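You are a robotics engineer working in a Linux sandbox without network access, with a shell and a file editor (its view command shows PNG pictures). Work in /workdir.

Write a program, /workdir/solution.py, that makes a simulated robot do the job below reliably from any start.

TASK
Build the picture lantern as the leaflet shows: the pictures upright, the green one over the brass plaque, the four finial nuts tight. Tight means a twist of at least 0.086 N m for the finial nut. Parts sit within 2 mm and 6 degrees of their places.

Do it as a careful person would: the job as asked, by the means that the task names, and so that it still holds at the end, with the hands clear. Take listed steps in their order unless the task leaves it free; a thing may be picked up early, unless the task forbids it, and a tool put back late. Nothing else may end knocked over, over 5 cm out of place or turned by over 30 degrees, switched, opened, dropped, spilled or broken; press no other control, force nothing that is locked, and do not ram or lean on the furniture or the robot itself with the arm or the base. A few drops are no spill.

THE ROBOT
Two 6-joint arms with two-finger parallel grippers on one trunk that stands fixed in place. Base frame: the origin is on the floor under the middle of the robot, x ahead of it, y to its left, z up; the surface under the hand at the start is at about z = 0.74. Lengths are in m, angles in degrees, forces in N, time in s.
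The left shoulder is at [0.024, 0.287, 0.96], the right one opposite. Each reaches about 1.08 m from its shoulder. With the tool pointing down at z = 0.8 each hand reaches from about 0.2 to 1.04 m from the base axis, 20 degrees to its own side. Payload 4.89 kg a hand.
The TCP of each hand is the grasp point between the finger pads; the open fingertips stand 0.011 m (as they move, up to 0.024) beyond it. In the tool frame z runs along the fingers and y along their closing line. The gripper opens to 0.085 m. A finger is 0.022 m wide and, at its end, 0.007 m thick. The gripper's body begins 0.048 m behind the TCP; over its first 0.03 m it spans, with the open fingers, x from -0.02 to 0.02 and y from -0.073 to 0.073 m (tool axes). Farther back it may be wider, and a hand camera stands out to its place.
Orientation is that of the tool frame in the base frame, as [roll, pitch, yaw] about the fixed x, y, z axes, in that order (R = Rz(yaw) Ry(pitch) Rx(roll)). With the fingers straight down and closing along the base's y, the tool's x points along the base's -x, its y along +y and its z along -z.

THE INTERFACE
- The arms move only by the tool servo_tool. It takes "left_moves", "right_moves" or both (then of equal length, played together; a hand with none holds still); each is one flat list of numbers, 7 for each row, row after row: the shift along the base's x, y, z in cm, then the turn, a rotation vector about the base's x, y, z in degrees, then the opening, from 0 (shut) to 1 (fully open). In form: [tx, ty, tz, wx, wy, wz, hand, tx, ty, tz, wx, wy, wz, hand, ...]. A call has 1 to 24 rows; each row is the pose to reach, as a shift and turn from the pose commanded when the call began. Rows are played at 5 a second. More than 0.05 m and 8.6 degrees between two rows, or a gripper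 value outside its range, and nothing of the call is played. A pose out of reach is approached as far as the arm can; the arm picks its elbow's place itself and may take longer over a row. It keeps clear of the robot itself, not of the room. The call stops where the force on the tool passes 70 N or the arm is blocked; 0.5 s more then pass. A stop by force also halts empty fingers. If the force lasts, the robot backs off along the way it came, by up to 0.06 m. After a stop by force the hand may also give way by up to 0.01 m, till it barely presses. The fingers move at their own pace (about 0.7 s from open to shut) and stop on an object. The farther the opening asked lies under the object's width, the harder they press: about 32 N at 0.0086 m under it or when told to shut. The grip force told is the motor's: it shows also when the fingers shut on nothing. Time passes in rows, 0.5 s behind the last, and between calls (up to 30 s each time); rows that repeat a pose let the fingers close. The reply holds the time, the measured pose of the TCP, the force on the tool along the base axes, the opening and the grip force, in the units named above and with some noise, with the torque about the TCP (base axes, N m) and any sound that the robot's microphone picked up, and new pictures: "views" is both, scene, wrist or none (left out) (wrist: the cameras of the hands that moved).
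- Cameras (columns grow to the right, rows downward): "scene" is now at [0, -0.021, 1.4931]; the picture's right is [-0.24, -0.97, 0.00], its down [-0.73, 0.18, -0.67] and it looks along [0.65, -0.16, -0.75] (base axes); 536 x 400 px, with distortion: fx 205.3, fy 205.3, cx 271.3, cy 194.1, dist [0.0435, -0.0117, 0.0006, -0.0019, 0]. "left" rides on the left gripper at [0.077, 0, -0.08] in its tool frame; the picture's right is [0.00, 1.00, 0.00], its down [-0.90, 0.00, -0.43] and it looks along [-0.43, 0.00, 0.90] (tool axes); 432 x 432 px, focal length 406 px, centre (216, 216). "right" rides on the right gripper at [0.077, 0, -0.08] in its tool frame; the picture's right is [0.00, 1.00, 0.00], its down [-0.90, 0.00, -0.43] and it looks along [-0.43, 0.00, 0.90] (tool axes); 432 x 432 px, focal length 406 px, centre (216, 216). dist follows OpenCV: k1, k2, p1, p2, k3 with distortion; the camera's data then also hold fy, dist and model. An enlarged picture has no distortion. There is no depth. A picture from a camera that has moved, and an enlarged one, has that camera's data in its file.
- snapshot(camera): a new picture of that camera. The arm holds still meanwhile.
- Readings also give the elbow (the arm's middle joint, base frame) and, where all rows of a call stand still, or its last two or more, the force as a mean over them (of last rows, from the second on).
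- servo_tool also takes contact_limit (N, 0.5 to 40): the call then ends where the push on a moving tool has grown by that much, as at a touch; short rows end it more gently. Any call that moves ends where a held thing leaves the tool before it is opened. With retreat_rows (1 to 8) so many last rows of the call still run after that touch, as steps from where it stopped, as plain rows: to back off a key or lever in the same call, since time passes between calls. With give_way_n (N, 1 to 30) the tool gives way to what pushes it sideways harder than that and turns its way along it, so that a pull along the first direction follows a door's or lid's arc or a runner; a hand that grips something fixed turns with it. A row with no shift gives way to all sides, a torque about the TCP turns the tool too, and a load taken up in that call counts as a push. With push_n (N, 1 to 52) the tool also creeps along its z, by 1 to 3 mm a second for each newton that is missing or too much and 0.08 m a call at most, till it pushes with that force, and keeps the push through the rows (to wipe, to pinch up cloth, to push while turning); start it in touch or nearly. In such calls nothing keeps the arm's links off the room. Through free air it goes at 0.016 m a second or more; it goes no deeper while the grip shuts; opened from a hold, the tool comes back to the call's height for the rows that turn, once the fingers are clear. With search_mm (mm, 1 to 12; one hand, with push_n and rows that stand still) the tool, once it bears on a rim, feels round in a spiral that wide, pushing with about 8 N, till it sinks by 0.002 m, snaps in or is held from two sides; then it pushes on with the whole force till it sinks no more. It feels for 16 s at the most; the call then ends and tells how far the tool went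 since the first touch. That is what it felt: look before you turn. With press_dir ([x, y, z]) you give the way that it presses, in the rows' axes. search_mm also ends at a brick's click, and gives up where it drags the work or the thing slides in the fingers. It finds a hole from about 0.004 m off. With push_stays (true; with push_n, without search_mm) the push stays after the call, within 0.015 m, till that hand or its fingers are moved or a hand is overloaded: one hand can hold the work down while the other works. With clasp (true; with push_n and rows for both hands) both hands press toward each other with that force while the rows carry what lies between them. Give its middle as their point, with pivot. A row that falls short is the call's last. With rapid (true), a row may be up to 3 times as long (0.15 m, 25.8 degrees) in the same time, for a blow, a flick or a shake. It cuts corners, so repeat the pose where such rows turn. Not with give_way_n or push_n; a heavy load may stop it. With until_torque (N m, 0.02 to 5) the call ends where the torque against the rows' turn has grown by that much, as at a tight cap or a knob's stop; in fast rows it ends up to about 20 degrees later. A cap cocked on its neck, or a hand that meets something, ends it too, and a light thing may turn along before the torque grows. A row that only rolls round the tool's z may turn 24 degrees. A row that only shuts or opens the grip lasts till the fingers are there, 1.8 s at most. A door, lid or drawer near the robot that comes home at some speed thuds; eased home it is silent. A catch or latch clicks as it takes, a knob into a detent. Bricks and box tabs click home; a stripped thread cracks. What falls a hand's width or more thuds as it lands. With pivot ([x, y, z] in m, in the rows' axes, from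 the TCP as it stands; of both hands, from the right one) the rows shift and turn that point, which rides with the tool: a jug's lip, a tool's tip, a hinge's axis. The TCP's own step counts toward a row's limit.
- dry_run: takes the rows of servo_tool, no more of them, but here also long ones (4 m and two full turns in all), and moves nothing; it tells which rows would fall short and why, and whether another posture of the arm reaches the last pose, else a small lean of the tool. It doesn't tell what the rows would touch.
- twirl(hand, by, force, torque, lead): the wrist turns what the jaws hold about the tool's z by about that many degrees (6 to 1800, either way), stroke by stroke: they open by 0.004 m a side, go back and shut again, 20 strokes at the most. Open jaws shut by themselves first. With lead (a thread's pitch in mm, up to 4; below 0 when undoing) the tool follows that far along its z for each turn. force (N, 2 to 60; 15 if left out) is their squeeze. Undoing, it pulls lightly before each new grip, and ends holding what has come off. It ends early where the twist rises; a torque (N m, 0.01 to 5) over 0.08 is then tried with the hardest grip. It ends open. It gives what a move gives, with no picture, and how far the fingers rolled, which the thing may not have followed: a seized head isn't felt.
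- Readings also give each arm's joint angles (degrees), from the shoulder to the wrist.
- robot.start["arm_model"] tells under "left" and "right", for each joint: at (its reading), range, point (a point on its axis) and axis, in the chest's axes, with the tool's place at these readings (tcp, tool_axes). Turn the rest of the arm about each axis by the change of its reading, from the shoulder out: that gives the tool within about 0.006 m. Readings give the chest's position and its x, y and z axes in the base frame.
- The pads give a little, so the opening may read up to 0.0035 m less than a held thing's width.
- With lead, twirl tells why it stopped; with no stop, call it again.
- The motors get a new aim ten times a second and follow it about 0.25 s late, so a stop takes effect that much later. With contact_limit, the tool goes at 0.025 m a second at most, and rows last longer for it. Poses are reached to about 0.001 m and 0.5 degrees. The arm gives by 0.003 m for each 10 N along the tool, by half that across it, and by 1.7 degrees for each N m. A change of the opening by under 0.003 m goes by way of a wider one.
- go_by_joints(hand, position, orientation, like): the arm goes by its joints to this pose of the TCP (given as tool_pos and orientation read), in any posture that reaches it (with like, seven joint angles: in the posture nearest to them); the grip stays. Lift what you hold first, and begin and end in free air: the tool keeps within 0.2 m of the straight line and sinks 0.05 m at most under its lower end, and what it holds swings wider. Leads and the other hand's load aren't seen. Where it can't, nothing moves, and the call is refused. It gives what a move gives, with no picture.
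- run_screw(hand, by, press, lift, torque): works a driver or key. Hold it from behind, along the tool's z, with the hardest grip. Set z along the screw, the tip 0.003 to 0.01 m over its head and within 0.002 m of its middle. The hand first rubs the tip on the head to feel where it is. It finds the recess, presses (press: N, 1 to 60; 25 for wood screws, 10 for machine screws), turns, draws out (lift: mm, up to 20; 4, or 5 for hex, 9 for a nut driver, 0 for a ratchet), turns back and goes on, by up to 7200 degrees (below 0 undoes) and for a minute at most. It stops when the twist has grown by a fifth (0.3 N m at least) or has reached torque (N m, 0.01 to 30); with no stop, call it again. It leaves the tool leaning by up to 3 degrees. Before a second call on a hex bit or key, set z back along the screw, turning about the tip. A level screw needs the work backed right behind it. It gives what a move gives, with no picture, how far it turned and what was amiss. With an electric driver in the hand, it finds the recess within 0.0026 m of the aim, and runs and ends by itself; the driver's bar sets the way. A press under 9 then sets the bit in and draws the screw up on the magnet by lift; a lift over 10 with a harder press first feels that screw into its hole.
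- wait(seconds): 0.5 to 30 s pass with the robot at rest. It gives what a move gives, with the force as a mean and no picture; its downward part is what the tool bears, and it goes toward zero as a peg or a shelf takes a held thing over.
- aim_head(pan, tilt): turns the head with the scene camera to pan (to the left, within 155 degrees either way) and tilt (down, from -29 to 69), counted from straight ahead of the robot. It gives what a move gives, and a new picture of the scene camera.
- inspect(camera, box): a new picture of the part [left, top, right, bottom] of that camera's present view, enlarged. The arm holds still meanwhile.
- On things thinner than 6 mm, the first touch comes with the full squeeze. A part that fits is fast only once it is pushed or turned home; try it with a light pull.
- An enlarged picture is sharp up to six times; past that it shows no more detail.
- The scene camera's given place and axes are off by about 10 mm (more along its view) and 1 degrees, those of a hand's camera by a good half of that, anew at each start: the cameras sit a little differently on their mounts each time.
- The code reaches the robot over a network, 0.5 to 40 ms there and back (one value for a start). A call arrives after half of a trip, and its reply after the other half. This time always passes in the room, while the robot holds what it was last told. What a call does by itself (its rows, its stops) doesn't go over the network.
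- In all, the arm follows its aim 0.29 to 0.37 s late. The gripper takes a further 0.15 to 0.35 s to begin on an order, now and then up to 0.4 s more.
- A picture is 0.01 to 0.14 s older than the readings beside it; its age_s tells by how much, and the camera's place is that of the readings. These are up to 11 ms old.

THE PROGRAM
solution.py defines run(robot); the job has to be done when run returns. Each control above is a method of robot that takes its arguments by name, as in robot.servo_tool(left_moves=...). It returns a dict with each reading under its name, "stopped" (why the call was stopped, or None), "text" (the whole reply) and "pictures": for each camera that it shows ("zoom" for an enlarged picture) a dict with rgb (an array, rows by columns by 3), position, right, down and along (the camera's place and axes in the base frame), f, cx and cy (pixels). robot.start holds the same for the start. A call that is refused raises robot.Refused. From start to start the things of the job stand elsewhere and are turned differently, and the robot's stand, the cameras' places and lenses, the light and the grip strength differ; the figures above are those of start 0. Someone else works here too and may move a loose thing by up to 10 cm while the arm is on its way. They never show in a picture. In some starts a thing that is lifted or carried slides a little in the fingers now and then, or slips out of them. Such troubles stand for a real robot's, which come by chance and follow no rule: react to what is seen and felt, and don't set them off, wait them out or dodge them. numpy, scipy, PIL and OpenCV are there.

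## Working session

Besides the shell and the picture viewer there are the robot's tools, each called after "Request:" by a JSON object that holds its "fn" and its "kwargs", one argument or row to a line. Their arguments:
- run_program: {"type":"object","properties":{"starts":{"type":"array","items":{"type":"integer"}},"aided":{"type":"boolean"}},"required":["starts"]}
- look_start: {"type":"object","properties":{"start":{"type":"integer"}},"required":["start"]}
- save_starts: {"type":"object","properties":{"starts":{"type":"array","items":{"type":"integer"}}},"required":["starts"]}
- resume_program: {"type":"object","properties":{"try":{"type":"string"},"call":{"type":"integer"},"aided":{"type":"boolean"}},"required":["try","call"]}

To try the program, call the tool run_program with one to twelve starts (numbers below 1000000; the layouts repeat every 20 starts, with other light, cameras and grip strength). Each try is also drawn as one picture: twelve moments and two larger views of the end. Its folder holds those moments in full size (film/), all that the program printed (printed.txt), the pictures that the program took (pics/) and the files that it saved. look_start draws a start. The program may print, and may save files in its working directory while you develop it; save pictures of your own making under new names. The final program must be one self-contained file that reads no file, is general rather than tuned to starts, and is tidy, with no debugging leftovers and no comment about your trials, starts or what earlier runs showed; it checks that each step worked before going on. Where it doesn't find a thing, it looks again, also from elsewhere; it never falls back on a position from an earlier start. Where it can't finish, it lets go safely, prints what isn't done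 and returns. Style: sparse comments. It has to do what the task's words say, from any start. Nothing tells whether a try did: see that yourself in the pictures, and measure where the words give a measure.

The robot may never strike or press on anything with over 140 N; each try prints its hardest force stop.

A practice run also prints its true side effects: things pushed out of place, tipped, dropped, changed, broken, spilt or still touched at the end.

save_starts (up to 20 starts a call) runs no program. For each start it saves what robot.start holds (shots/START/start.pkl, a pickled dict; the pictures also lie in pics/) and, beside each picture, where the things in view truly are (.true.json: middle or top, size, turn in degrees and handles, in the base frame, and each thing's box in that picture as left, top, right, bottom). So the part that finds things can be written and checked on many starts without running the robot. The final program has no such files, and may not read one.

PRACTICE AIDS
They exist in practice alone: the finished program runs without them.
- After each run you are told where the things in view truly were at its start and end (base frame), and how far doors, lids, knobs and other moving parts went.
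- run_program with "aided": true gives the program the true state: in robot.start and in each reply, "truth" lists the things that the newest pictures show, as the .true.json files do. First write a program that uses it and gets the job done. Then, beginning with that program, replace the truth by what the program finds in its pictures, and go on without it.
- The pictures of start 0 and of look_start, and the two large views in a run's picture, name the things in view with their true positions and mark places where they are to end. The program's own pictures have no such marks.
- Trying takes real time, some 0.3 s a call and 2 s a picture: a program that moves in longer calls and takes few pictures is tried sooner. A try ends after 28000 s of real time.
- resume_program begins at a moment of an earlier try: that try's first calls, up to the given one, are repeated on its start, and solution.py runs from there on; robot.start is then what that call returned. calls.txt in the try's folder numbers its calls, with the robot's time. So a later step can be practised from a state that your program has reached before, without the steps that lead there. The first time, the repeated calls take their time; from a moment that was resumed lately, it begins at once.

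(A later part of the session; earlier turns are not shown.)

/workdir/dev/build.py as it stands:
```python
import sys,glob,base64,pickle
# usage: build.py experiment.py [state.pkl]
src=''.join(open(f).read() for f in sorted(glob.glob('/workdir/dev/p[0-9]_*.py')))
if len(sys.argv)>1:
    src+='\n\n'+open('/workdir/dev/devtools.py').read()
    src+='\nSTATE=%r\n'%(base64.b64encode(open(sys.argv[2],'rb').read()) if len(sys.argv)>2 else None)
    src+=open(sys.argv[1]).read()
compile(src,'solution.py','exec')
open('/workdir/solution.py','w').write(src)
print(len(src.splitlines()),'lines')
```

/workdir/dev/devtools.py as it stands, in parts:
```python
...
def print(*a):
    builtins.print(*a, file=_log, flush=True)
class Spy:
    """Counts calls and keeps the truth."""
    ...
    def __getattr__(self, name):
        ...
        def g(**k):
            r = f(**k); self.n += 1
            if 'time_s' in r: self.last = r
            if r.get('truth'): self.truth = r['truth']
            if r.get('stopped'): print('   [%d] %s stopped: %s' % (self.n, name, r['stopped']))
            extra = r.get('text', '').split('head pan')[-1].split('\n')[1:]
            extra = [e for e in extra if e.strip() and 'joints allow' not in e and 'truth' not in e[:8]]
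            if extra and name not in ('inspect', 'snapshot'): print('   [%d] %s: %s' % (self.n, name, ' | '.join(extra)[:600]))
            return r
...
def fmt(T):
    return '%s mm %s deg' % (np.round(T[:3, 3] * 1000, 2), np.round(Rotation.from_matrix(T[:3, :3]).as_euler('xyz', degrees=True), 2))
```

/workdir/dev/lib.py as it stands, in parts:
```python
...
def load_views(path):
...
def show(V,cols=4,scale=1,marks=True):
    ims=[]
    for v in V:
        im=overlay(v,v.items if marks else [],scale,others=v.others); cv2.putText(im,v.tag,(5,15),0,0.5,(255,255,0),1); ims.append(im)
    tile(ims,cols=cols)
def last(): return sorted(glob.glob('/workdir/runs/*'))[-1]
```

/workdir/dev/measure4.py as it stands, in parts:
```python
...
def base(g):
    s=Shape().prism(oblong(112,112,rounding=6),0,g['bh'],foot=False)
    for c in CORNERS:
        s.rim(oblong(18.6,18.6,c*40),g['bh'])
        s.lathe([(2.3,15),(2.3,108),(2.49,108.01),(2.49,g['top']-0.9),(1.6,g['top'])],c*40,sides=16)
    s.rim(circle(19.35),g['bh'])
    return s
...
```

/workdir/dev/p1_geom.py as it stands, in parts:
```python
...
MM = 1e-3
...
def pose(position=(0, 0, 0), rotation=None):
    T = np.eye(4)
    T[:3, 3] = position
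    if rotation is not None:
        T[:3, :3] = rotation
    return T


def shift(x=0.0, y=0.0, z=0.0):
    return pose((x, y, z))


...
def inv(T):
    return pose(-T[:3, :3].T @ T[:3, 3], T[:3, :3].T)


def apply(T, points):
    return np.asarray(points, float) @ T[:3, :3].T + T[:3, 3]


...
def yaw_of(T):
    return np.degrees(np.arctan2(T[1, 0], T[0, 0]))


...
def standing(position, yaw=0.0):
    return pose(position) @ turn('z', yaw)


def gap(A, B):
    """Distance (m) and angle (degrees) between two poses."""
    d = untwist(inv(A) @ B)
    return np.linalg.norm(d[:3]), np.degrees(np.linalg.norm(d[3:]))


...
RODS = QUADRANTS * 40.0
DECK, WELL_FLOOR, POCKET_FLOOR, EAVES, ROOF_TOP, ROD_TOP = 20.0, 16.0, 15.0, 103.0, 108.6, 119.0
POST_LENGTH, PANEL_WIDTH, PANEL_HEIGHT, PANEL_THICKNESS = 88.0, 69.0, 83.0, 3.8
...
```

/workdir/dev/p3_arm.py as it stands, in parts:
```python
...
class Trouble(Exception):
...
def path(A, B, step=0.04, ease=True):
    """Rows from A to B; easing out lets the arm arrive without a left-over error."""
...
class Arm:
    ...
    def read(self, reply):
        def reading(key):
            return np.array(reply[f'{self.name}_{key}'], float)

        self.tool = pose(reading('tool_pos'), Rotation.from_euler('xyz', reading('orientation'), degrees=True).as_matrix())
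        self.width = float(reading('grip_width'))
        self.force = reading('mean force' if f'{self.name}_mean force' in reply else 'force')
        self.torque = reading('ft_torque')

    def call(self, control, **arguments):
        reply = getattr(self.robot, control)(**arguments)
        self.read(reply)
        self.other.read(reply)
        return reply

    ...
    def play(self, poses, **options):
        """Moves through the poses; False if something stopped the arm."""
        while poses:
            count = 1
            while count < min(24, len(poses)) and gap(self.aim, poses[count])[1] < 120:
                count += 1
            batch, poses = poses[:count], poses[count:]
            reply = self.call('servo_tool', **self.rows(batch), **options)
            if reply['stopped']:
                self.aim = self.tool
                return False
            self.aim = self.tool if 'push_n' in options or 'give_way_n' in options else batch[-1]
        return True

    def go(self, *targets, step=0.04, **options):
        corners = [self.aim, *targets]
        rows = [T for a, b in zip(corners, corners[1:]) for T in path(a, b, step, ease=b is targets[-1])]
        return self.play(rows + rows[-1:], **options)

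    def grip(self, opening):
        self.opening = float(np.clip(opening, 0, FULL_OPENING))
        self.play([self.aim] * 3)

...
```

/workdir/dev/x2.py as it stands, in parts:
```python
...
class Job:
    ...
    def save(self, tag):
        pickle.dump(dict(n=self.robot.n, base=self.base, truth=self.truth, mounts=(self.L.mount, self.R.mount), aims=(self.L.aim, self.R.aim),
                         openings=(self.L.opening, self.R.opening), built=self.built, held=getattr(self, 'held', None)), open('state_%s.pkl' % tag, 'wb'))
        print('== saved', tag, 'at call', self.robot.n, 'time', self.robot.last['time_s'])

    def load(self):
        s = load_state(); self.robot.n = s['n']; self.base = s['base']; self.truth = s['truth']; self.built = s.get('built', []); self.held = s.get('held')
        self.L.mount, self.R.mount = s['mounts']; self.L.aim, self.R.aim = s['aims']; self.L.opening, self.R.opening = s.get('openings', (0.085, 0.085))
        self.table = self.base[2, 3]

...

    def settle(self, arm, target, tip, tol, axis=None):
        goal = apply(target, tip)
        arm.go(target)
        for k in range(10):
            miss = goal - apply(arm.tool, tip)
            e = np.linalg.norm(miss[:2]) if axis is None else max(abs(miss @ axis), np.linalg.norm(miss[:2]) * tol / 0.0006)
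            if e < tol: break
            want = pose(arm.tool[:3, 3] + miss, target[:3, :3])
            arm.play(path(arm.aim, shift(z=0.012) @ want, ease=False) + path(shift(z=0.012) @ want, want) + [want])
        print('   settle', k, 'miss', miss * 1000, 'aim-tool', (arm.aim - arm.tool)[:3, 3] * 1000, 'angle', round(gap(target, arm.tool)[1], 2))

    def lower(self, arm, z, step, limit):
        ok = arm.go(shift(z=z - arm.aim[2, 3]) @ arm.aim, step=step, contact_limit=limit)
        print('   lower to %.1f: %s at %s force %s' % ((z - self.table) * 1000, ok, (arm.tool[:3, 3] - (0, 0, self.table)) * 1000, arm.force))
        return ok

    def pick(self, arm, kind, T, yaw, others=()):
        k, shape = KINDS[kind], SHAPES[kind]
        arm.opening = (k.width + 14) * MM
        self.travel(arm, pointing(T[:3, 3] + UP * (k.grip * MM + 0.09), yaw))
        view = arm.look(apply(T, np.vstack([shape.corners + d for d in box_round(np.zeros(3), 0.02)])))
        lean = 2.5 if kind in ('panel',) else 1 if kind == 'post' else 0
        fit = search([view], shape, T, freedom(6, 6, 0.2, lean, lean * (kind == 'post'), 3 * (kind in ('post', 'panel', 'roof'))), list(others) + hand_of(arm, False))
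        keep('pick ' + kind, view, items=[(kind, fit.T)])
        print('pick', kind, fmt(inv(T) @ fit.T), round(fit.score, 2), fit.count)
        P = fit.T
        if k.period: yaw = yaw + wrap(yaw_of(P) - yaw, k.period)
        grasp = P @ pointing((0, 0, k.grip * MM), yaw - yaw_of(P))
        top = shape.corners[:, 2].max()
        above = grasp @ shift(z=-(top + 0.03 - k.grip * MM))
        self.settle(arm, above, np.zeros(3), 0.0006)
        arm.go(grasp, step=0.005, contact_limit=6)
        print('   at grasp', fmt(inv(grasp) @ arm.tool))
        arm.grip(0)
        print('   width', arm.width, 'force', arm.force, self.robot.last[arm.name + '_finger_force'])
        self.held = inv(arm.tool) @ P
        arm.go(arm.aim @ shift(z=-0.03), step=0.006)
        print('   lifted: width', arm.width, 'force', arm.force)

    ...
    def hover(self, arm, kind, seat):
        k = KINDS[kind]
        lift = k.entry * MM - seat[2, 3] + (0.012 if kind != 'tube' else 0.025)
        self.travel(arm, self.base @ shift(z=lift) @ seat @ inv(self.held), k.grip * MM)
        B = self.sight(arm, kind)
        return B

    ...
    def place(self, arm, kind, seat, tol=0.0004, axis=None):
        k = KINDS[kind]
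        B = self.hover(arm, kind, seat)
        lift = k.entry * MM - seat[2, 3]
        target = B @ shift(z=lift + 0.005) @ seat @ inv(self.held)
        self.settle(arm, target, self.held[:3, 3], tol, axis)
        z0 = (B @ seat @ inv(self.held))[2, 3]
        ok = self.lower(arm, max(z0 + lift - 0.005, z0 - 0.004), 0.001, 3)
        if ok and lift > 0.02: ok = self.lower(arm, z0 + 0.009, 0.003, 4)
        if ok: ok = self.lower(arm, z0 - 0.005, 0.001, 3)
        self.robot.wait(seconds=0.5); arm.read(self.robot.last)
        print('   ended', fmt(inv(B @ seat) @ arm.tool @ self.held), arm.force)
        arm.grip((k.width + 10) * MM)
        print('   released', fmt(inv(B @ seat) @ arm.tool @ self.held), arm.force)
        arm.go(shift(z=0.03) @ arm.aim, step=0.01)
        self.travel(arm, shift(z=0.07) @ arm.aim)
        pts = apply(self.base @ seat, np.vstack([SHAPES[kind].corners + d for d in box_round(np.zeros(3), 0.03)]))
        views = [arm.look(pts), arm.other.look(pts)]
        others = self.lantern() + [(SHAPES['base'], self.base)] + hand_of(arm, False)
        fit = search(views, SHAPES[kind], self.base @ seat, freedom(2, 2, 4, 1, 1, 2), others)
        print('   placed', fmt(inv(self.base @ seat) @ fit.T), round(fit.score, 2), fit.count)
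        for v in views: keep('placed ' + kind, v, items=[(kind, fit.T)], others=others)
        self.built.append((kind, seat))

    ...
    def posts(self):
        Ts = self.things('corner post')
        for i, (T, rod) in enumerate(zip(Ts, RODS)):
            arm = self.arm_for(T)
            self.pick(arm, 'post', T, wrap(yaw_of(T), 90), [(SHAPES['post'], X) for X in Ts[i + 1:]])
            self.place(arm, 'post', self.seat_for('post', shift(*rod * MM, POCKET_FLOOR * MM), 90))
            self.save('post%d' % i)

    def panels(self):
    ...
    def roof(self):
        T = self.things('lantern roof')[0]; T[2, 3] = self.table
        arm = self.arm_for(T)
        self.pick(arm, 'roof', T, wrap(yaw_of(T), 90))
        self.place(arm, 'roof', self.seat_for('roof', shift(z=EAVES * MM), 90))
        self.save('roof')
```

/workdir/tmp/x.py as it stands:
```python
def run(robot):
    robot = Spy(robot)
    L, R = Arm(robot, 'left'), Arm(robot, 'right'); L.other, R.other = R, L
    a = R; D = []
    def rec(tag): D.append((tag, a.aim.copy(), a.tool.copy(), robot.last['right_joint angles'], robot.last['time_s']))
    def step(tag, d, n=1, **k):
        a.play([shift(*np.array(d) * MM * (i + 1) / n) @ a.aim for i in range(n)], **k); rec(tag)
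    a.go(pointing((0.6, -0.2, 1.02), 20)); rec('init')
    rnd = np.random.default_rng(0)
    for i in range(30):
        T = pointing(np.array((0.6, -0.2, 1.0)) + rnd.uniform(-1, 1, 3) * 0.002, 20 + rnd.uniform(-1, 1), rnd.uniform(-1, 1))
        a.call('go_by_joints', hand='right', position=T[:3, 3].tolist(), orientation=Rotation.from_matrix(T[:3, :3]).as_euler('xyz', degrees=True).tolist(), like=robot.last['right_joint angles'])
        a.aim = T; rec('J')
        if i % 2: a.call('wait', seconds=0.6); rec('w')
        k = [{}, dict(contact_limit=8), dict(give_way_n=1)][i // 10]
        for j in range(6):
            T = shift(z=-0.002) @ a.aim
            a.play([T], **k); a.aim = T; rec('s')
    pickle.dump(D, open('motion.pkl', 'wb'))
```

```bash
cd /workdir; head -3 runs/011_start9/calls.txt; tail -2 runs/011_start9/calls.txt; cat > tmp/v.py <<'E'
exec(open('/workdir/dev/lib.py').read())
V=load_views('runs/011_start9/views.pkl')
print([v.tag for v in V])
show([V[i] for i in (0,1,2,3,5,6,7,8,10,11,12,13)],cols=4)
E
python3 tmp/v.py
```

```text
1 2.6 s servo_tool
2 6.1 s servo_tool
3 6.1 s snapshot
204 367.5 s inspect
205 367.5 s inspect
['pick light', 'sight light', 'sight light', 'placed light', 'placed light', 'pick tube', 'sight tube', 'sight tube', 'placed tube', 'placed tube', 'pick post', 'sight post', 'sight post', 'placed post', 'placed post', 'pick post', 'sight post', 'sight post', 'placed post', 'placed post', 'pick post', 'sight post', 'sight post', 'placed post', 'placed post', 'pick post', 'sight post', 'sight post', 'placed post', 'placed post']
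```

View /workdir/tmp/a.png

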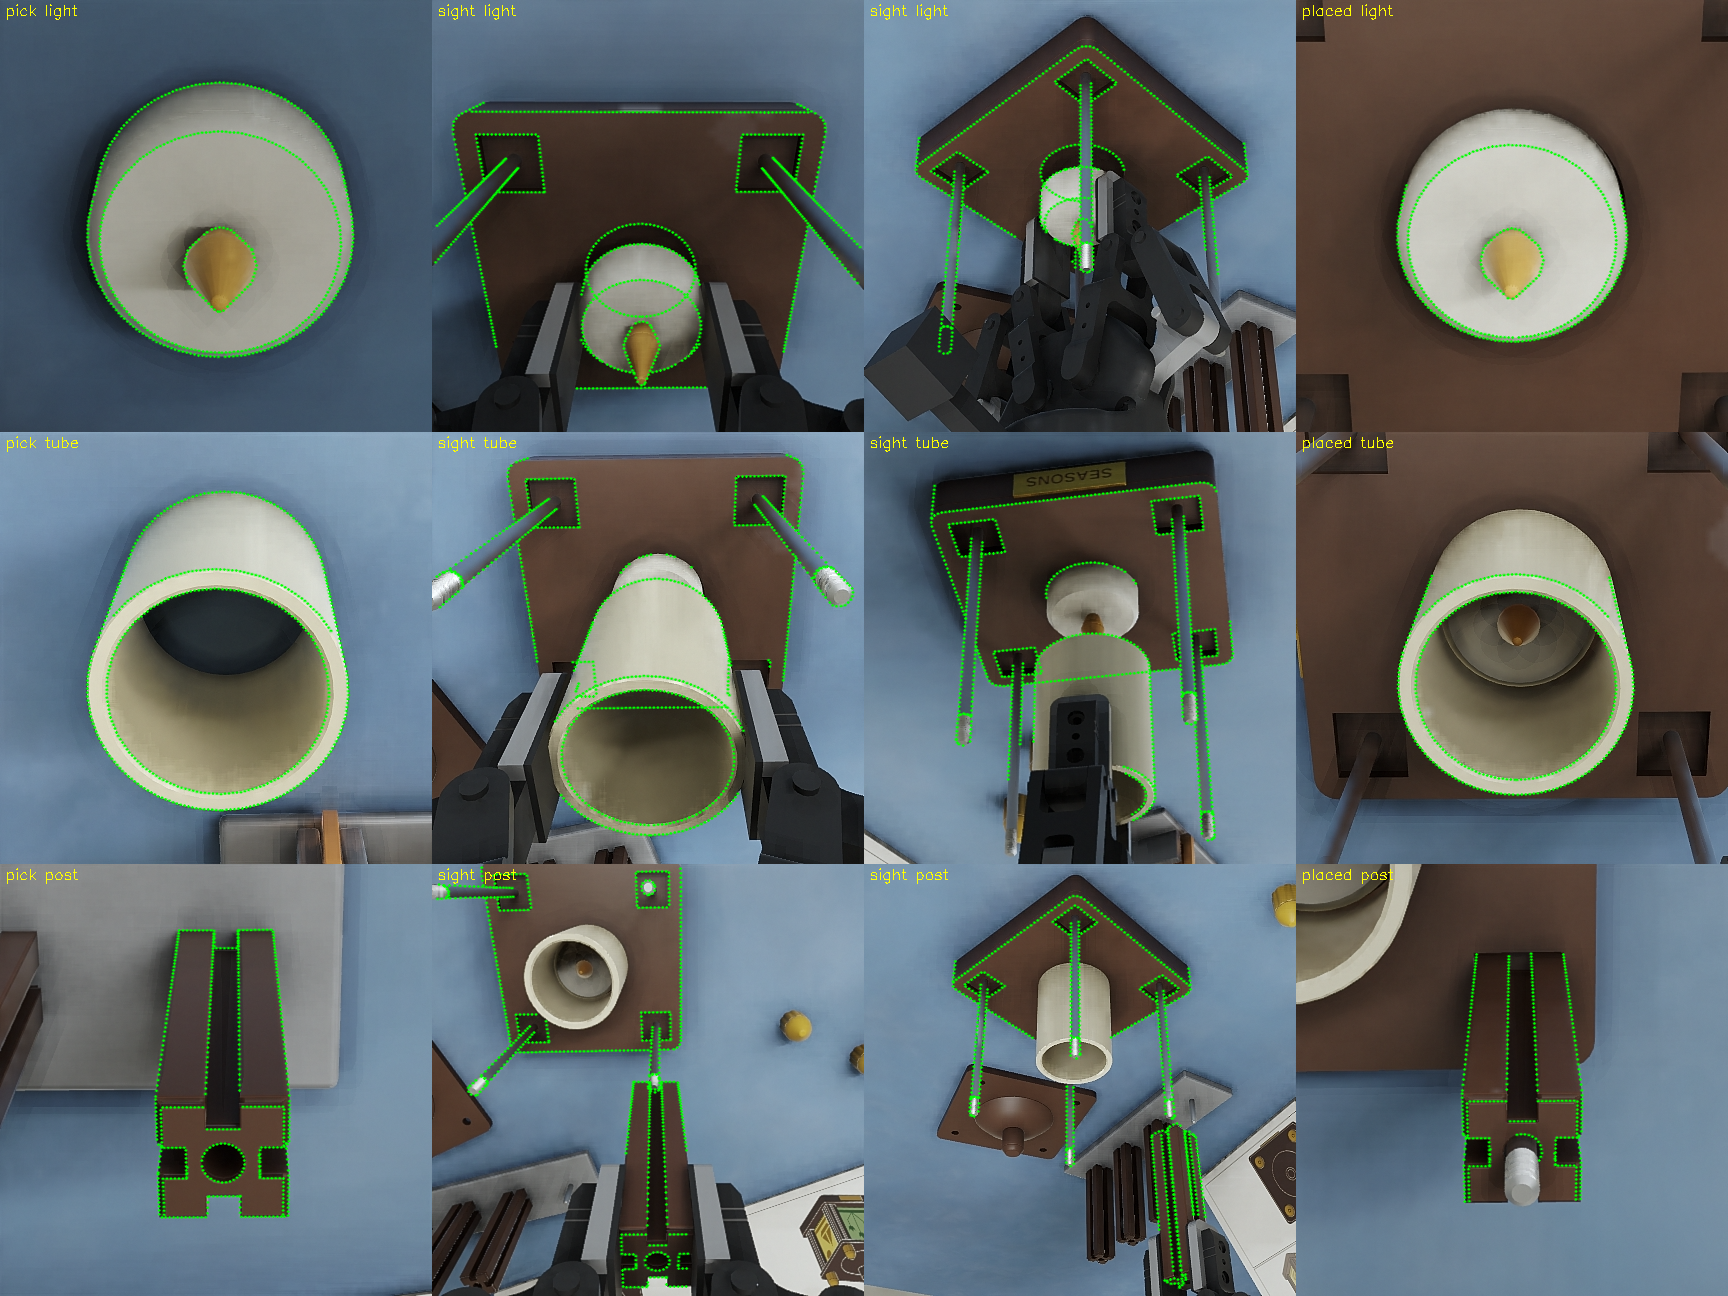

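```bash
cd /workdir; sed -i 's/= 20.0, 16.0, 15.0, 103.0, 108.6, 119.0/= 20.0, 16.0, 16.0, 104.0, 109.6, 119.0/' dev/p1_geom.py; python3 - <<'E'
p='/workdir/dev/p3_arm.py'
s=open(p).read()
s=s.replace("""            if reply['stopped']:
                self.aim = self.tool
                return False
            self.aim = self.tool if 'push_n' in options or 'give_way_n' in options else batch[-1]
""","""            if reply['stopped']:
                self.aim = self.tool
                return False
            self.aim = batch[-1]
""")
s=s.replace("""    def grip(self""","""    def anchor(self, target):
        \"\"\"A short move that leaves no doubt about the commanded pose.\"\"\"
        angles = Rotation.from_matrix(target[:3, :3]).as_euler('xyz', degrees=True)
        self.call('go_by_joints', hand=self.name, position=target[:3, 3].tolist(), orientation=angles.tolist(), like=self.joints)
        self.aim = target

    def grip(self""")
s=s.replace("        self.torque = reading('ft_torque')\n","        self.torque = reading('ft_torque')\n        self.joints = reading('joint angles').tolist()\n")
open(p,'w').write(s)
p='/workdir/dev/devtools.py'
s=open(p).read()
s=s.replace("            if r.get('stopped'): print('   [%d] %s stopped: %s' % (self.n, name, r['stopped']))\n","")
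s=s.replace("' | '.join(extra)[:600]","' | '.join(extra).replace('the force on the tool changed by as much as was asked; the commanded pose now lies on the row\\'s line, as far along as the tool got', 'touch')[:600]")
open(p,'w').write(s)
p='/workdir/dev/x2.py'
s=open(p).read()
a=s.index("    def settle("); b=s.index("    def pick(")
s=s[:a]+'''    def settle(self, arm, target, tip, tol, axis=None):
        goal = apply(target, tip)
        arm.anchor(target)
        log = []
        for k in range(12):
            miss = goal - apply(arm.tool, tip)
            e = np.linalg.norm(miss[:2]) if axis is None else max(abs(miss @ axis), np.linalg.norm(miss[:2]) * tol / 0.0006)
            log.append(round(e * 1000, 2))
            if e < tol: break
            want = pose(arm.tool[:3, 3] + miss, target[:3, :3])
            arm.play([shift(0.001, 0.001, 0.003) @ want, want, want], give_way_n=8)
        print('   settle', log, 'miss', miss * 1000, 'angle', round(gap(target, arm.tool)[1], 2))

    def lower(self, arm, z, step, limit, give=2):
        goal = shift(z=z - arm.aim[2, 3]) @ arm.aim
        t0 = self.robot.last['time_s']
        ok = arm.play(path(arm.aim, goal, step, ease=False), contact_limit=limit, give_way_n=give)
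        print('   lower to %.1f: %s at %s force %s' % ((z - self.table) * 1000, ok, (arm.tool[:3, 3] - (0, 0, self.table)) * 1000, arm.force), 'off', fmt(inv(goal) @ arm.tool), round(self.robot.last['time_s'] - t0, 1))
        return ok

'''+s[b:]
s=s.replace("arm.go(grasp, step=0.005, contact_limit=6)","arm.play(path(arm.aim, grasp, 0.005, False) + [grasp], contact_limit=6, give_way_n=8)")
s=s.replace("arm.go(arm.aim @ shift(z=-0.03), step=0.006)","arm.play(path(arm.aim, arm.aim @ shift(z=-0.03), 0.006, False), give_way_n=3)")
s=s.replace("z0 - 0.004), 0.001, 3)","z0 - 0.004), 0.001, 6)").replace("0.003, 4)","0.003, 6)").replace("z0 - 0.005, 0.001, 3)","z0 - 0.005, 0.001, 6)")
s=s.replace("        arm.grip((k.width + 10) * MM)\n","        if (inv(B @ seat) @ arm.tool @ self.held)[2, 3] > 0.003: raise Trouble('not home')\n        arm.grip((k.width + 10) * MM)\n")
s=s.replace("self.robot.wait(seconds=0.5); arm.read(self.robot.last)","arm.call('wait', seconds=0.5)")
s=s.replace("self.table = self.base[2, 3]","self.table = self.base[2, 3]; self.base = standing(self.base[:3, 3], yaw_of(self.base))")
s=s.replace("        B = self.hover(arm, kind, seat)\n        lift","        B = self.hover(arm, kind, seat); self.save('hover%d' % len(self.built))\n        lift")
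open(p,'w').write(s)
E
cat dev/x2.py > tmp/x.py; cat >> tmp/x.py <<'E'
def run(robot):
    job = Job(Spy(robot)); job.load()
    job.posts(); job.panels(); job.roof()
E
python3 dev/build.py tmp/x.py runs/011_start9/state_tube.pkl
```

```text
836 lines
```

Request:
{"fn": "resume_program", "kwargs": {
  "try": "runs/011_start9",
  "call": 93,
  "aided": true
}}

```text
start 9: the program ran to its end; ended at 525 s after 207 calls; force stops 0; side effects: none; picture: runs/014_start9/film.png
truly, at the start (base frame, m): lantern base middle [0.551, 0.02, 0.799], turned -20.0 degrees; battery tea light middle [0.539, -0.278, 0.758], turned 65.0 degrees; diffuser tube middle [0.554, 0.218, 0.77], turned 71.0 degrees; corner post middle [0.704, -0.068, 0.792], turned -95.0 degrees; corner post middle [0.7, -0.112, 0.792], turned -95.0 degrees; corner post middle [0.696, -0.157, 0.792], turned -95.0 degrees; corner post middle [0.692, -0.202, 0.792], turned -95.0 degrees; spring panel middle [0.64, 0.293, 0.786], turned 0.0 degrees; summer panel middle [0.639, 0.397, 0.786], turned 0.0 degrees; autumn panel middle [0.641, 0.241, 0.786], turned 0.0 degrees; winter panel middle [0.64, 0.348, 0.786], turned 0.0 degrees; lantern roof middle [0.588, -0.159, 0.76], turned 96.0 degrees; finial nut middle [0.531, 0.311, 0.752], turned -46.0 degrees; finial nut middle [0.469, 0.394, 0.752], turned -50.0 degrees; finial nut middle [0.639, 0.132, 0.752], turned -125.0 degrees; finial nut middle [0.68, 0.173, 0.752], turned 130.0 degrees
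truly, at the end (base frame, m): lantern base middle [0.551, 0.02, 0.799], turned -20.0 degrees; diffuser tube middle [0.552, 0.021, 0.79], turned 53.0 degrees; corner post middle [0.602, 0.045, 0.802], turned -109.0 degrees; corner post middle [0.527, 0.072, 0.802], turned -109.0 degrees; corner post middle [0.5, -0.004, 0.8], turned -109.0 degrees; corner post middle [0.575, -0.03, 0.8], turned -109.0 degrees; spring panel middle [0.538, -0.017, 0.801], turned -20.0 degrees; summer panel middle [0.589, 0.007, 0.801], turned 70.0 degrees; autumn panel middle [0.565, 0.058, 0.801], turned -19.0 degrees; winter panel middle [0.513, 0.034, 0.801], turned 70.0 degrees; lantern roof middle [0.551, 0.021, 0.865], turned 70.0 degrees; finial nut middle [0.531, 0.311, 0.752], turned -46.0 degrees; finial nut middle [0.469, 0.394, 0.752], turned -50.0 degrees; finial nut middle [0.639, 0.132, 0.752], turned -125.0 degrees; finial nut middle [0.68, 0.173, 0.752], turned 130.0 degrees; peg board middle [0.698, -0.135, 0.755], turned -95.0 degrees
```

```bash
cd /workdir; cat $(ls -d runs/* | tail -1)/log.txt
```

```text
pick post [-0.18 -0.43 -0.14] mm [ 0.17 -0.13 -0.31] deg 0.87 450
   settle [np.float64(0.59)] miss [-0.5438  0.2259  0.158 ] angle 0.25
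   at grasp [-0.26 -0.11  0.16] mm [-0.13 -0.03  0.19] deg
   width 0.0179 force [ 0.21  0.   -0.05] 42.7
   lifted: width 0.0179 force [-0.6  0.3  0.1]
   base by own [0.01 0.2  0.21] mm [-0.06 -0.05 -0.16] deg 0.83 388
   base by other [-0.38 -0.36  0.07] mm [-0.02  0.01 -0.03] deg 0.86 464
   held change [-0.33  0.43 -0.16] mm [ 0.31 -0.03 -0.71] deg 0.83 463  own only [-0.43  0.94 -1.7 ] mm [-0.57  0.04 -0.31] deg 0.89
== saved hover2 at call 103 time 186.6
   settle [np.float64(0.83), np.float64(0.52), np.float64(0.52), np.float64(0.59), np.float64(0.38)] miss [-0.2446 -0.2936 -0.1654] angle 0.25
   lower to 198.2: True at [602.4     44.8    198.4653] force [ 0.7  0.7 -0.3] off [-0.17 -0.05 -0.27] mm [ 0.01 -0.24 -0.09] deg 2.8
   lower to 109.2: True at [602.5     45.     109.5653] force [-0.5  0.6  0. ] off [-0.2   0.17 -0.37] mm [ 0.01 -0.24 -0.09] deg 7.3
   [112] servo_tool: stopped in row 12 (right hand): touch
   lower to 95.2: False at [602.7     45.2    102.2653] force [ 0.1 -0.3 -0.3] off [-0.29  0.44 -7.07] mm [ 0.01 -0.24 -0.09] deg 2.8
   ended [-0.53  0.23  2.07] mm [ 0.24 -0.01  0.09] deg [0.02 0.12 0.24]
   released [-0.53  0.23  2.07] mm [ 0.24 -0.01  0.09] deg [0.02 0.08 0.1 ]
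   placed [-0.53 -0.96  2.85] mm [0.06 0.64 0.5 ] deg 0.75 985
== saved post0 at call 118 time 212.8
pick post [ 0.21 -0.26 -0.14] mm [ 0.18 -0.14 -0.27] deg 0.84 447
   settle [np.float64(0.49)] miss [-0.216   0.4376  0.0544] angle 0.37
   at grasp [ 0.16 -0.26  0.05] mm [ 0.16 -0.22  0.13] deg
   width 0.0179 force [-0.19  0.03  0.02] 42.7
   lifted: width 0.0179 force [ 0.  -0.1 -0.8]
   base by own [-0.37 -0.21  0.34] mm [-0.07 -0.01 -0.01] deg 0.84 454
   base by other [-0.39 -0.6   0.13] mm [-0.01  0.01  0.19] deg 0.9 377
   held change [-0.   -0.18 -0.51] mm [-0.41  0.02 -0.53] deg 0.72 586  own only [-0.28  1.24 -1.97] mm [-0.45  0.2  -0.15] deg 0.8
== saved hover3 at call 127 time 226.8
   settle [np.float64(0.73), np.float64(0.3)] miss [-0.3    -0.0254 -0.0283] angle 0.37
   lower to 198.8: True at [527.3     71.6    198.5653] force [-0.5 -0.3 -0.2] off [-0.65 -0.21  0.28] mm [-0.16  0.34 -0.01] deg 2.9
   lower to 109.8: True at [526.8     71.9    109.7653] force [-0.8  0.2  0.3] off [-0.09 -0.09  0.07] mm [-0.16  0.34 -0.01] deg 7.2
   [133] servo_tool: stopped in row 13 (right hand): touch
   lower to 95.8: False at [527.2     72.3    102.6653] force [-0.4 -0.5  0.2] off [-0.41  0.38 -6.83] mm [-0.16  0.34 -0.01] deg 3.0
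   ended [-0.71  0.3   1.83] mm [-0.34  0.15  0.01] deg [-0.13  0.28  0.21]
   released [-0.71  0.3   1.83] mm [-0.34  0.15  0.01] deg [ 0.   -0.03 -0.16]
   placed [-0.16 -0.14  2.63] mm [ 0.45 -0.16  0.39] deg 0.76 885
== saved post1 at call 139 time 249.6
pick post [ 0.18  0.03 -0.19] mm [ 0.16 -0.12 -0.27] deg 0.86 449
   settle [np.float64(0.15)] miss [ 0.1008 -0.1127 -0.1869] angle 0.3
   at grasp [ 0.23  0.37 -0.29] mm [-0.12  0.06 -0.27] deg
   width 0.0179 force [-0.01  0.12 -0.11] 43.4
   lifted: width 0.0179 force [ 0.3 -0.1  0.6]
   base by own [ 0.38 -0.11 -0.18] mm [-0.07 -0.02 -0.05] deg 0.91 259
   base by other [-0.02 -0.31  0.12] mm [-0.01  0.02  0.21] deg 0.78 300
   held change [-0.39 -0.59  0.06] mm [-0.05 -0.37  0.22] deg 0.81 556  own only [-0.36 -0.36 -0.93] mm [-0.73 -0.37  0.01] deg 0.83
== saved hover4 at call 148 time 264.4
   settle [np.float64(0.8), np.float64(0.61), np.float64(0.4), np.float64(0.32)] miss [0.2485 0.2015 0.011 ] angle 0.35
   lower to 198.2: True at [499.5     -4.5    198.2653] force [-0.2  0.1 -0.2] off [ 0.1  -0.46 -0.09] mm [-0.18 -0.19 -0.12] deg 2.7
   lower to 109.2: True at [500.      -4.     109.1653] force [-0.6  0.2  0.5] off [-0.2   0.18  0.02] mm [-0.28 -0.19 -0.12] deg 7.2
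   [156] servo_tool: stopped in row 14 (right hand): touch
   lower to 95.2: False at [499.7     -4.     100.0653] force [ 0.6 -1.   0.9] off [ 0.08  0.11 -4.89] mm [-0.18 -0.19 -0.12] deg 3.2
   ended [-0.06 -0.12 -0.01] mm [0.19 0.18 0.11] deg [0.26 0.1  0.47]
   released [-0.06 -0.12 -0.11] mm [0.19 0.18 0.11] deg [ 0.21 -0.18  0.04]
   placed [-0.43 -0.47  0.42] mm [-0.05 -0.05  0.36] deg 0.75 878
== saved post2 at call 162 time 289.6
pick post [-0.03  0.02 -0.02] mm [ 0.16 -0.12 -0.25] deg 0.86 449
   settle [np.float64(0.59)] miss [0.328  0.4963 0.1803] angle 0.22
   at grasp [-0.03 -0.42 -0.12] mm [-0.02  0.06 -0.15] deg
   width 0.0181 force [ 0.12 -0.03  0.12] 42.7
   lifted: width 0.0181 force [-0.5  0.2  0.1]
   base by own [ 0.18  0.45 -0.24] mm [-0.04 -0.05  0.09] deg 0.89 222
   base by other [-0.36 -0.24  0.09] mm [-0.02  0.02  0.21] deg 0.72 210
   held change [-0.   -0.12 -0.26] mm [ 0.25  0.05 -0.49] deg 0.85 430  own only [-0.05  0.39 -1.73] mm [-0.57  0.09 -0.4 ] deg 0.89
== saved hover5 at call 171 time 303.7
   settle [np.float64(0.53), np.float64(0.53), np.float64(0.53), np.float64(0.59), np.float64(0.52), np.float64(0.36)] miss [ 0.348  -0.0808 -0.1598] angle 0.24
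   lower to 198.3: True at [575.8    -30.4    197.8653] force [-0.1  0.4  0.3] off [-0.05  0.32  0.44] mm [-0.18 -0.06 -0.03] deg 2.6
   lower to 109.3: True at [576.1    -30.6    109.3653] force [-0.1 -0.5 -0.3] off [-0.4   0.22 -0.06] mm [-0.18 -0.16 -0.03] deg 7.3
   [181] servo_tool: stopped in row 13 (right hand): touch
   lower to 95.3: False at [575.8    -30.8    100.0653] force [ 0.8 -0.1  0.1] off [-0.16 -0.07 -4.76] mm [-0.18 -0.16 -0.03] deg 3.1
   ended [-0.15  0.   -0.14] mm [0.06 0.18 0.03] deg [ 0.03 -0.07  0.25]
   released [-0.15  0.   -0.14] mm [0.06 0.18 0.03] deg [-0.1   0.08  0.27]
   placed [ 0.15 -1.13  0.24] mm [-0.5  -0.07  0.58] deg 0.69 640
== saved post3 at call 187 time 331.2
pick panel [-0.32 -1.48 -0.12] mm [-1.84  0.01  0.48] deg 0.9 184
   settle [np.float64(0.61), np.float64(0.64), np.float64(0.51)] miss [-0.4386 -0.2516  0.223 ] angle 0.16
   at grasp [ 0.07 -0.22 -0.26] mm [-0.14 -0.01  0.08] deg
   width 0.0037 force [ 0.05 -0.21 -0.08] 38.9
   lifted: width 0.0037 force [-0.4  0.1 -0.4]
   base by own [-0.33 -0.65  0.08] mm [-0.05  0.    0.07] deg 0.91 188
   base by other [ 0.07 -0.28 -0.14] mm [-0.01  0.   -0.09] deg 0.89 158
   held change [ 0.77 -0.06 -0.81] mm [ 0.07 -0.04  0.24] deg 0.9 168  own only [ 0.62 -0.04  0.15] mm [ 0.03 -0.21  0.18] deg 0.91
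== saved hover6 at call 199 time 353.1
   settle [np.float64(0.61), np.float64(0.39), np.float64(0.04)] miss [-0.048  -0.0971 -0.6155] angle 0.28
   lower to 187.0: True at [514.      33.5    186.4653] force [-0.3  0.4 -0.5] off [-0.21 -0.29  0.58] mm [-0.22  0.12 -0.11] deg 2.8
   lower to 117.0: True at [513.5     33.2    116.8653] force [-0.3  0.  -0.4] off [0.24 0.07 0.18] mm [-0.22  0.12 -0.11] deg 5.5
   [205] servo_tool: stopped in row 14 (left hand): touch
   lower to 103.0: False at [513.6     33.     107.2653] force [-0.4 -0.6  0.9] off [ 0.4  -0.08 -4.22] mm [-0.22  0.02 -0.11] deg 3.3
   ended [-0.16 -0.09 -0.78] mm [0.22 0.01 0.11] deg [0.16 0.13 0.62]
   released [-0.16 -0.09 -0.78] mm [0.22 0.01 0.11] deg [0.02 0.03 0.12]
   placed [-0.6  -0.02  0.17] mm [-0.02 -0.09 -0.17] deg 0.77 85
== saved winter at call 211 time 375.6
pick panel [-0.5   1.44 -0.09] mm [ 1.69 -0.01  0.43] deg 0.95 136
   settle [np.float64(0.11)] miss [ 0.1093 -0.0057  0.261 ] angle 0.12
   at grasp [-0.19 -0.26 -0.04] mm [ 0.09 -0.09 -0.07] deg
   width 0.0035 force [-0.05  0.18 -0.01] 38.5
   lifted: width 0.0035 force [-1.2 -0.4  0.1]
   base by own [0.13 0.12 0.12] mm [-0.03  0.01  0.09] deg 0.95 160
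   base by other [ 0.51  0.33 -0.05] mm [ 0.    0.   -0.13] deg 0.87 150
   held change [ 0.03 -0.38  1.15] mm [-0.22 -0.04  0.1 ] deg 0.83 224  own only [ 0.62 -0.42  0.05] mm [-0.17 -0.04  0.16] deg 0.97
== saved hover7 at call 220 time 389.8
   settle [np.float64(0.26), np.float64(0.3), np.float64(0.18)] miss [ 0.0445  0.1732 -0.2886] angle 0.3
   lower to 184.9: True at [565.4     57.8    185.2653] force [-0.4  0.7 -1. ] off [-0.37 -0.26 -0.39] mm [ 0.09  0.14 -0.24] deg 2.6
   lower to 114.9: True at [564.8     57.9    114.7653] force [ 0.2  0.9 -0.2] off [ 0.23 -0.37  0.11] mm [ 0.09  0.14 -0.24] deg 5.5
   [226] servo_tool: stopped in row 13 (left hand): touch
   lower to 100.9: False at [565.1     57.8    106.8653] force [ 0.5 -0.6  0.7] off [-0.09 -0.36 -5.99] mm [ 0.09  0.04 -0.24] deg 3.1
   ended [ 0.25 -0.32  0.99] mm [-0.09  0.04  0.24] deg [ 0.33 -0.1   0.34]
   released [ 0.25 -0.32  0.99] mm [-0.09  0.04  0.24] deg [ 0.03 -0.12  0.18]
   placed [0.   0.65 0.15] mm [0.59 0.16 0.18] deg 0.98 182
== saved autumn at call 232 time 411.6
pick panel [ 0.43  1.43 -0.09] mm [ 1.73 -0.01  0.43] deg 0.94 137
   settle [np.float64(0.51)] miss [-0.4578  0.2229 -0.0406] angle 0.23
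   at grasp [-0.36 -0.01  0.07] mm [-0.07  0.11 -0.06] deg
   width 0.0038 force [ 0.07  0.37 -0.05] 37.8
   lifted: width 0.0038 force [ 0.2  0.  -0.3]
   base by own [-0.37  0.06  0.02] mm [-0.04  0.01 -0.06] deg 0.79 85
   base by other [ 0.35  0.21 -0.06] mm [-0.    0.01 -0.24] deg 0.89 144
   held change [-0.12  0.13  2.35] mm [-0.07 -0.58  0.12] deg 0.87 215  own only [ 0.43  0.09 -0.13] mm [ 0.05 -0.25  0.19] deg 0.97
== saved hover8 at call 241 time 426.6
   settle [np.float64(0.48), np.float64(0.41), np.float64(0.38), np.float64(0.72), np.float64(0.56), np.float64(0.39), np.float64(0.29), np.float64(0.63), np.float64(0.47), np.float64(0.1)] miss [ 0.0098  0.2975 -0.288 ] angle 0.28
   lower to 183.5: True at [589.7      8.1    183.7653] force [ 0.2  0.5 -0.1] off [ 0.22 -0.28 -0.29] mm [-0.15 -0.02 -0.23] deg 2.6
   lower to 113.5: True at [589.9      8.2    113.8653] force [ 0.2  0.6 -0.9] off [ 0.06 -0.43 -0.39] mm [-0.15 -0.02 -0.23] deg 5.5
   [254] servo_tool: stopped in row 11 (left hand): touch
   lower to 99.5: False at [590.       8.     107.1653] force [ 0.4 -0.6  0.4] off [ 0.31 -0.58 -7.69] mm [-0.15 -0.12 -0.23] deg 2.6
   ended [-0.16 -0.61  2.69] mm [ 0.15 -0.02  0.23] deg [0.18 0.26 0.65]
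   released [-0.19 -0.52  2.69] mm [ 0.15 -0.02  0.23] deg [ 0.02 -0.12  0.13]
   placed [-1.08 -1.5   1.76] mm [-0.89 -0.97  0.08] deg 0.87 224
== saved summer at call 260 time 456.6
pick panel [ 0.36  1.38 -0.09] mm [ 1.67 -0.01  0.46] deg 0.92 136
   settle [np.float64(0.73), np.float64(0.56)] miss [-0.5227  0.1893  0.2632] angle 0.27
   at grasp [-0.02 -0.24 -0.23] mm [0.07 0.2  0.17] deg
   width 0.0037 force [-0.07  0.31  0.04] 38.1
   lifted: width 0.0037 force [-1.  -0.4 -0.4]
   base by own [ 0.23  0.15 -0.07] mm [ 0.02  0.   -0.01] deg 0.92 86
   base by other [ 0.69  0.17 -0.11] mm [ 0.    0.01 -0.21] deg 0.87 157
   held change [-0.41 -0.13  0.09] mm [ 0.02  0.15 -0.27] deg 0.76 274  own only [ 0.18 -0.2  -0.12] mm [-0.05  0.1  -0.13] deg 0.98
== saved hover9 at call 270 time 472.7
   settle [np.float64(0.49), np.float64(0.18)] miss [-0.0355 -0.1774  0.5938] angle 0.14
   lower to 186.1: True at [537.9    -17.1    186.6653] force [ 0.2 -0.4  0.3] off [-0.14  0.18 -0.61] mm [-0.07 -0.05  0.12] deg 2.7
   lower to 116.1: True at [537.9    -17.2    116.3653] force [-0.2  0.  -0.3] off [-0.17  0.08 -0.31] mm [-0.07 -0.05  0.12] deg 5.4
   [275] servo_tool: stopped in row 14 (left hand): touch
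   lower to 102.1: False at [537.9    -17.3    106.9653] force [-0.4  0.6  1.1] off [-0.2  -0.01 -4.91] mm [-0.17 -0.05  0.12] deg 3.3
   ended [ 0.2  -0.19 -0.09] mm [ 0.07 -0.05 -0.12] deg [-0.14  0.09  0.12]
   released [ 0.2  -0.19  0.01] mm [ 0.07 -0.05 -0.12] deg [ 0.   -0.08 -0.05]
   placed [0.   0.85 0.07] mm [ 0.5   0.15 -0.02] deg 0.99 180
== saved spring at call 281 time 493.5
pick roof [-0.31 -0.36  0.21] mm [-0.   -0.   -0.64] deg 0.86 548
   settle [np.float64(0.21)] miss [-0.2083  0.0272  0.044 ] angle 0.36
   at grasp [-0.19 -0.15 -0.36] mm [0.2 0.3 0. ] deg
   width 0.0183 force [-0.77 -0.08  4.36] 43.1
   lifted: width 0.0183 force [ 0.   0.4 -1.1]
   base by own [-0.06 -0.09 -0.05] mm [ 0.   -0.   -0.12] deg 0.98 18
   base by other [ 0.   -0.48  0.09] mm [-0.01  0.03 -0.02] deg 0.64 170
   held change [ 0.29  0.02 -0.18] mm [ 0.26 -0.01 -2.71] deg 0.79 682  own only [ 0.26 -0.01 -0.24] mm [ 0.2  -0.14 -2.69] deg 0.79
== saved hover10 at call 291 time 511.2
   settle [np.float64(0.26)] miss [-0.0985 -0.2368 -0.3792] angle 0.33
   lower to 157.8: True at [551.8     20.6    157.6653] force [-0.2  0.3 -1.1] off [-0.19  0.28  0.12] mm [ 0.17 -0.24  0.14] deg 2.7
   [294] servo_tool: stopped in row 12 (right hand): touch
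   lower to 142.8: False at [551.9     20.6    149.9653] force [-1.  -0.5  2.2] off [-0.29  0.29 -7.18] mm [-0.13 -0.04  0.14] deg 2.8
   ended [ 0.52 -0.26  2.18] mm [-0.03 -0.13 -0.14] deg [-0.09 -0.2   0.14]
   released [ 0.52 -0.26  2.18] mm [-0.03 -0.13 -0.14] deg [-0.18 -0.12 -0.11]
   placed [0.83 0.08 2.06] mm [ 0.17 -1.68  0.04] deg 0.76 774
== saved roof at call 300 time 525.0
```

```bash
cd /workdir; ls runs | tail -3; ls runs/014_start9; cat > tmp/v.py <<'E'
exec(open('/workdir/dev/lib.py').read())
V=load_views('runs/014_start9/views.pkl')
print([(i,v.tag) for i,v in enumerate(V)])
show([V[i] for i in (20,21,22,23,31,32,33,34,40,41,42,44)],cols=4)
E
python3 tmp/v.py
```

```text
012_start9
013_start9
014_start9
calls.txt
film
film.png
log.txt
pics
printed.txt
solution.py
state_autumn.pkl
state_hover10.pkl
state_hover2.pkl
state_hover3.pkl
state_hover4.pkl
state_hover5.pkl
state_hover6.pkl
state_hover7.pkl
state_hover8.pkl
state_hover9.pkl
state_post0.pkl
state_post1.pkl
state_post2.pkl
state_post3.pkl
state_roof.pkl
state_spring.pkl
state_summer.pkl
state_winter.pkl
views.pkl
[(0, 'pick post'), (1, 'sight post'), (2, 'sight post'), (3, 'placed post'), (4, 'placed post'), (5, 'pick post'), (6, 'sight post'), (7, 'sight post'), (8, 'placed post'), (9, 'placed post'), (10, 'pick post'), (11, 'sight post'), (12, 'sight post'), (13, 'placed post'), (14, 'placed post'), (15, 'pick post'), (16, 'sight post'), (17, 'sight post'), (18, 'placed post'), (19, 'placed post'), (20, 'pick panel'), (21, 'sight panel'), (22, 'sight panel'), (23, 'placed panel'), (24, 'placed panel'), (25, 'pick panel'), (26, 'sight panel'), (27, 'sight panel'), (28, 'placed panel'), (29, 'placed panel'), (30, 'pick panel'), (31, 'sight panel'), (32, 'sight panel'), (33, 'placed panel'), (34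, 'placed panel'), (35, 'pick panel'), (36, 'sight panel'), (37, 'sight panel'), (38, 'placed panel'), (39, 'placed panel'), (40, 'pick roof'), (41, 'sight roof'), (42, 'sight roof'), (43, 'placed roof'), (44, 'placed roof')]
```

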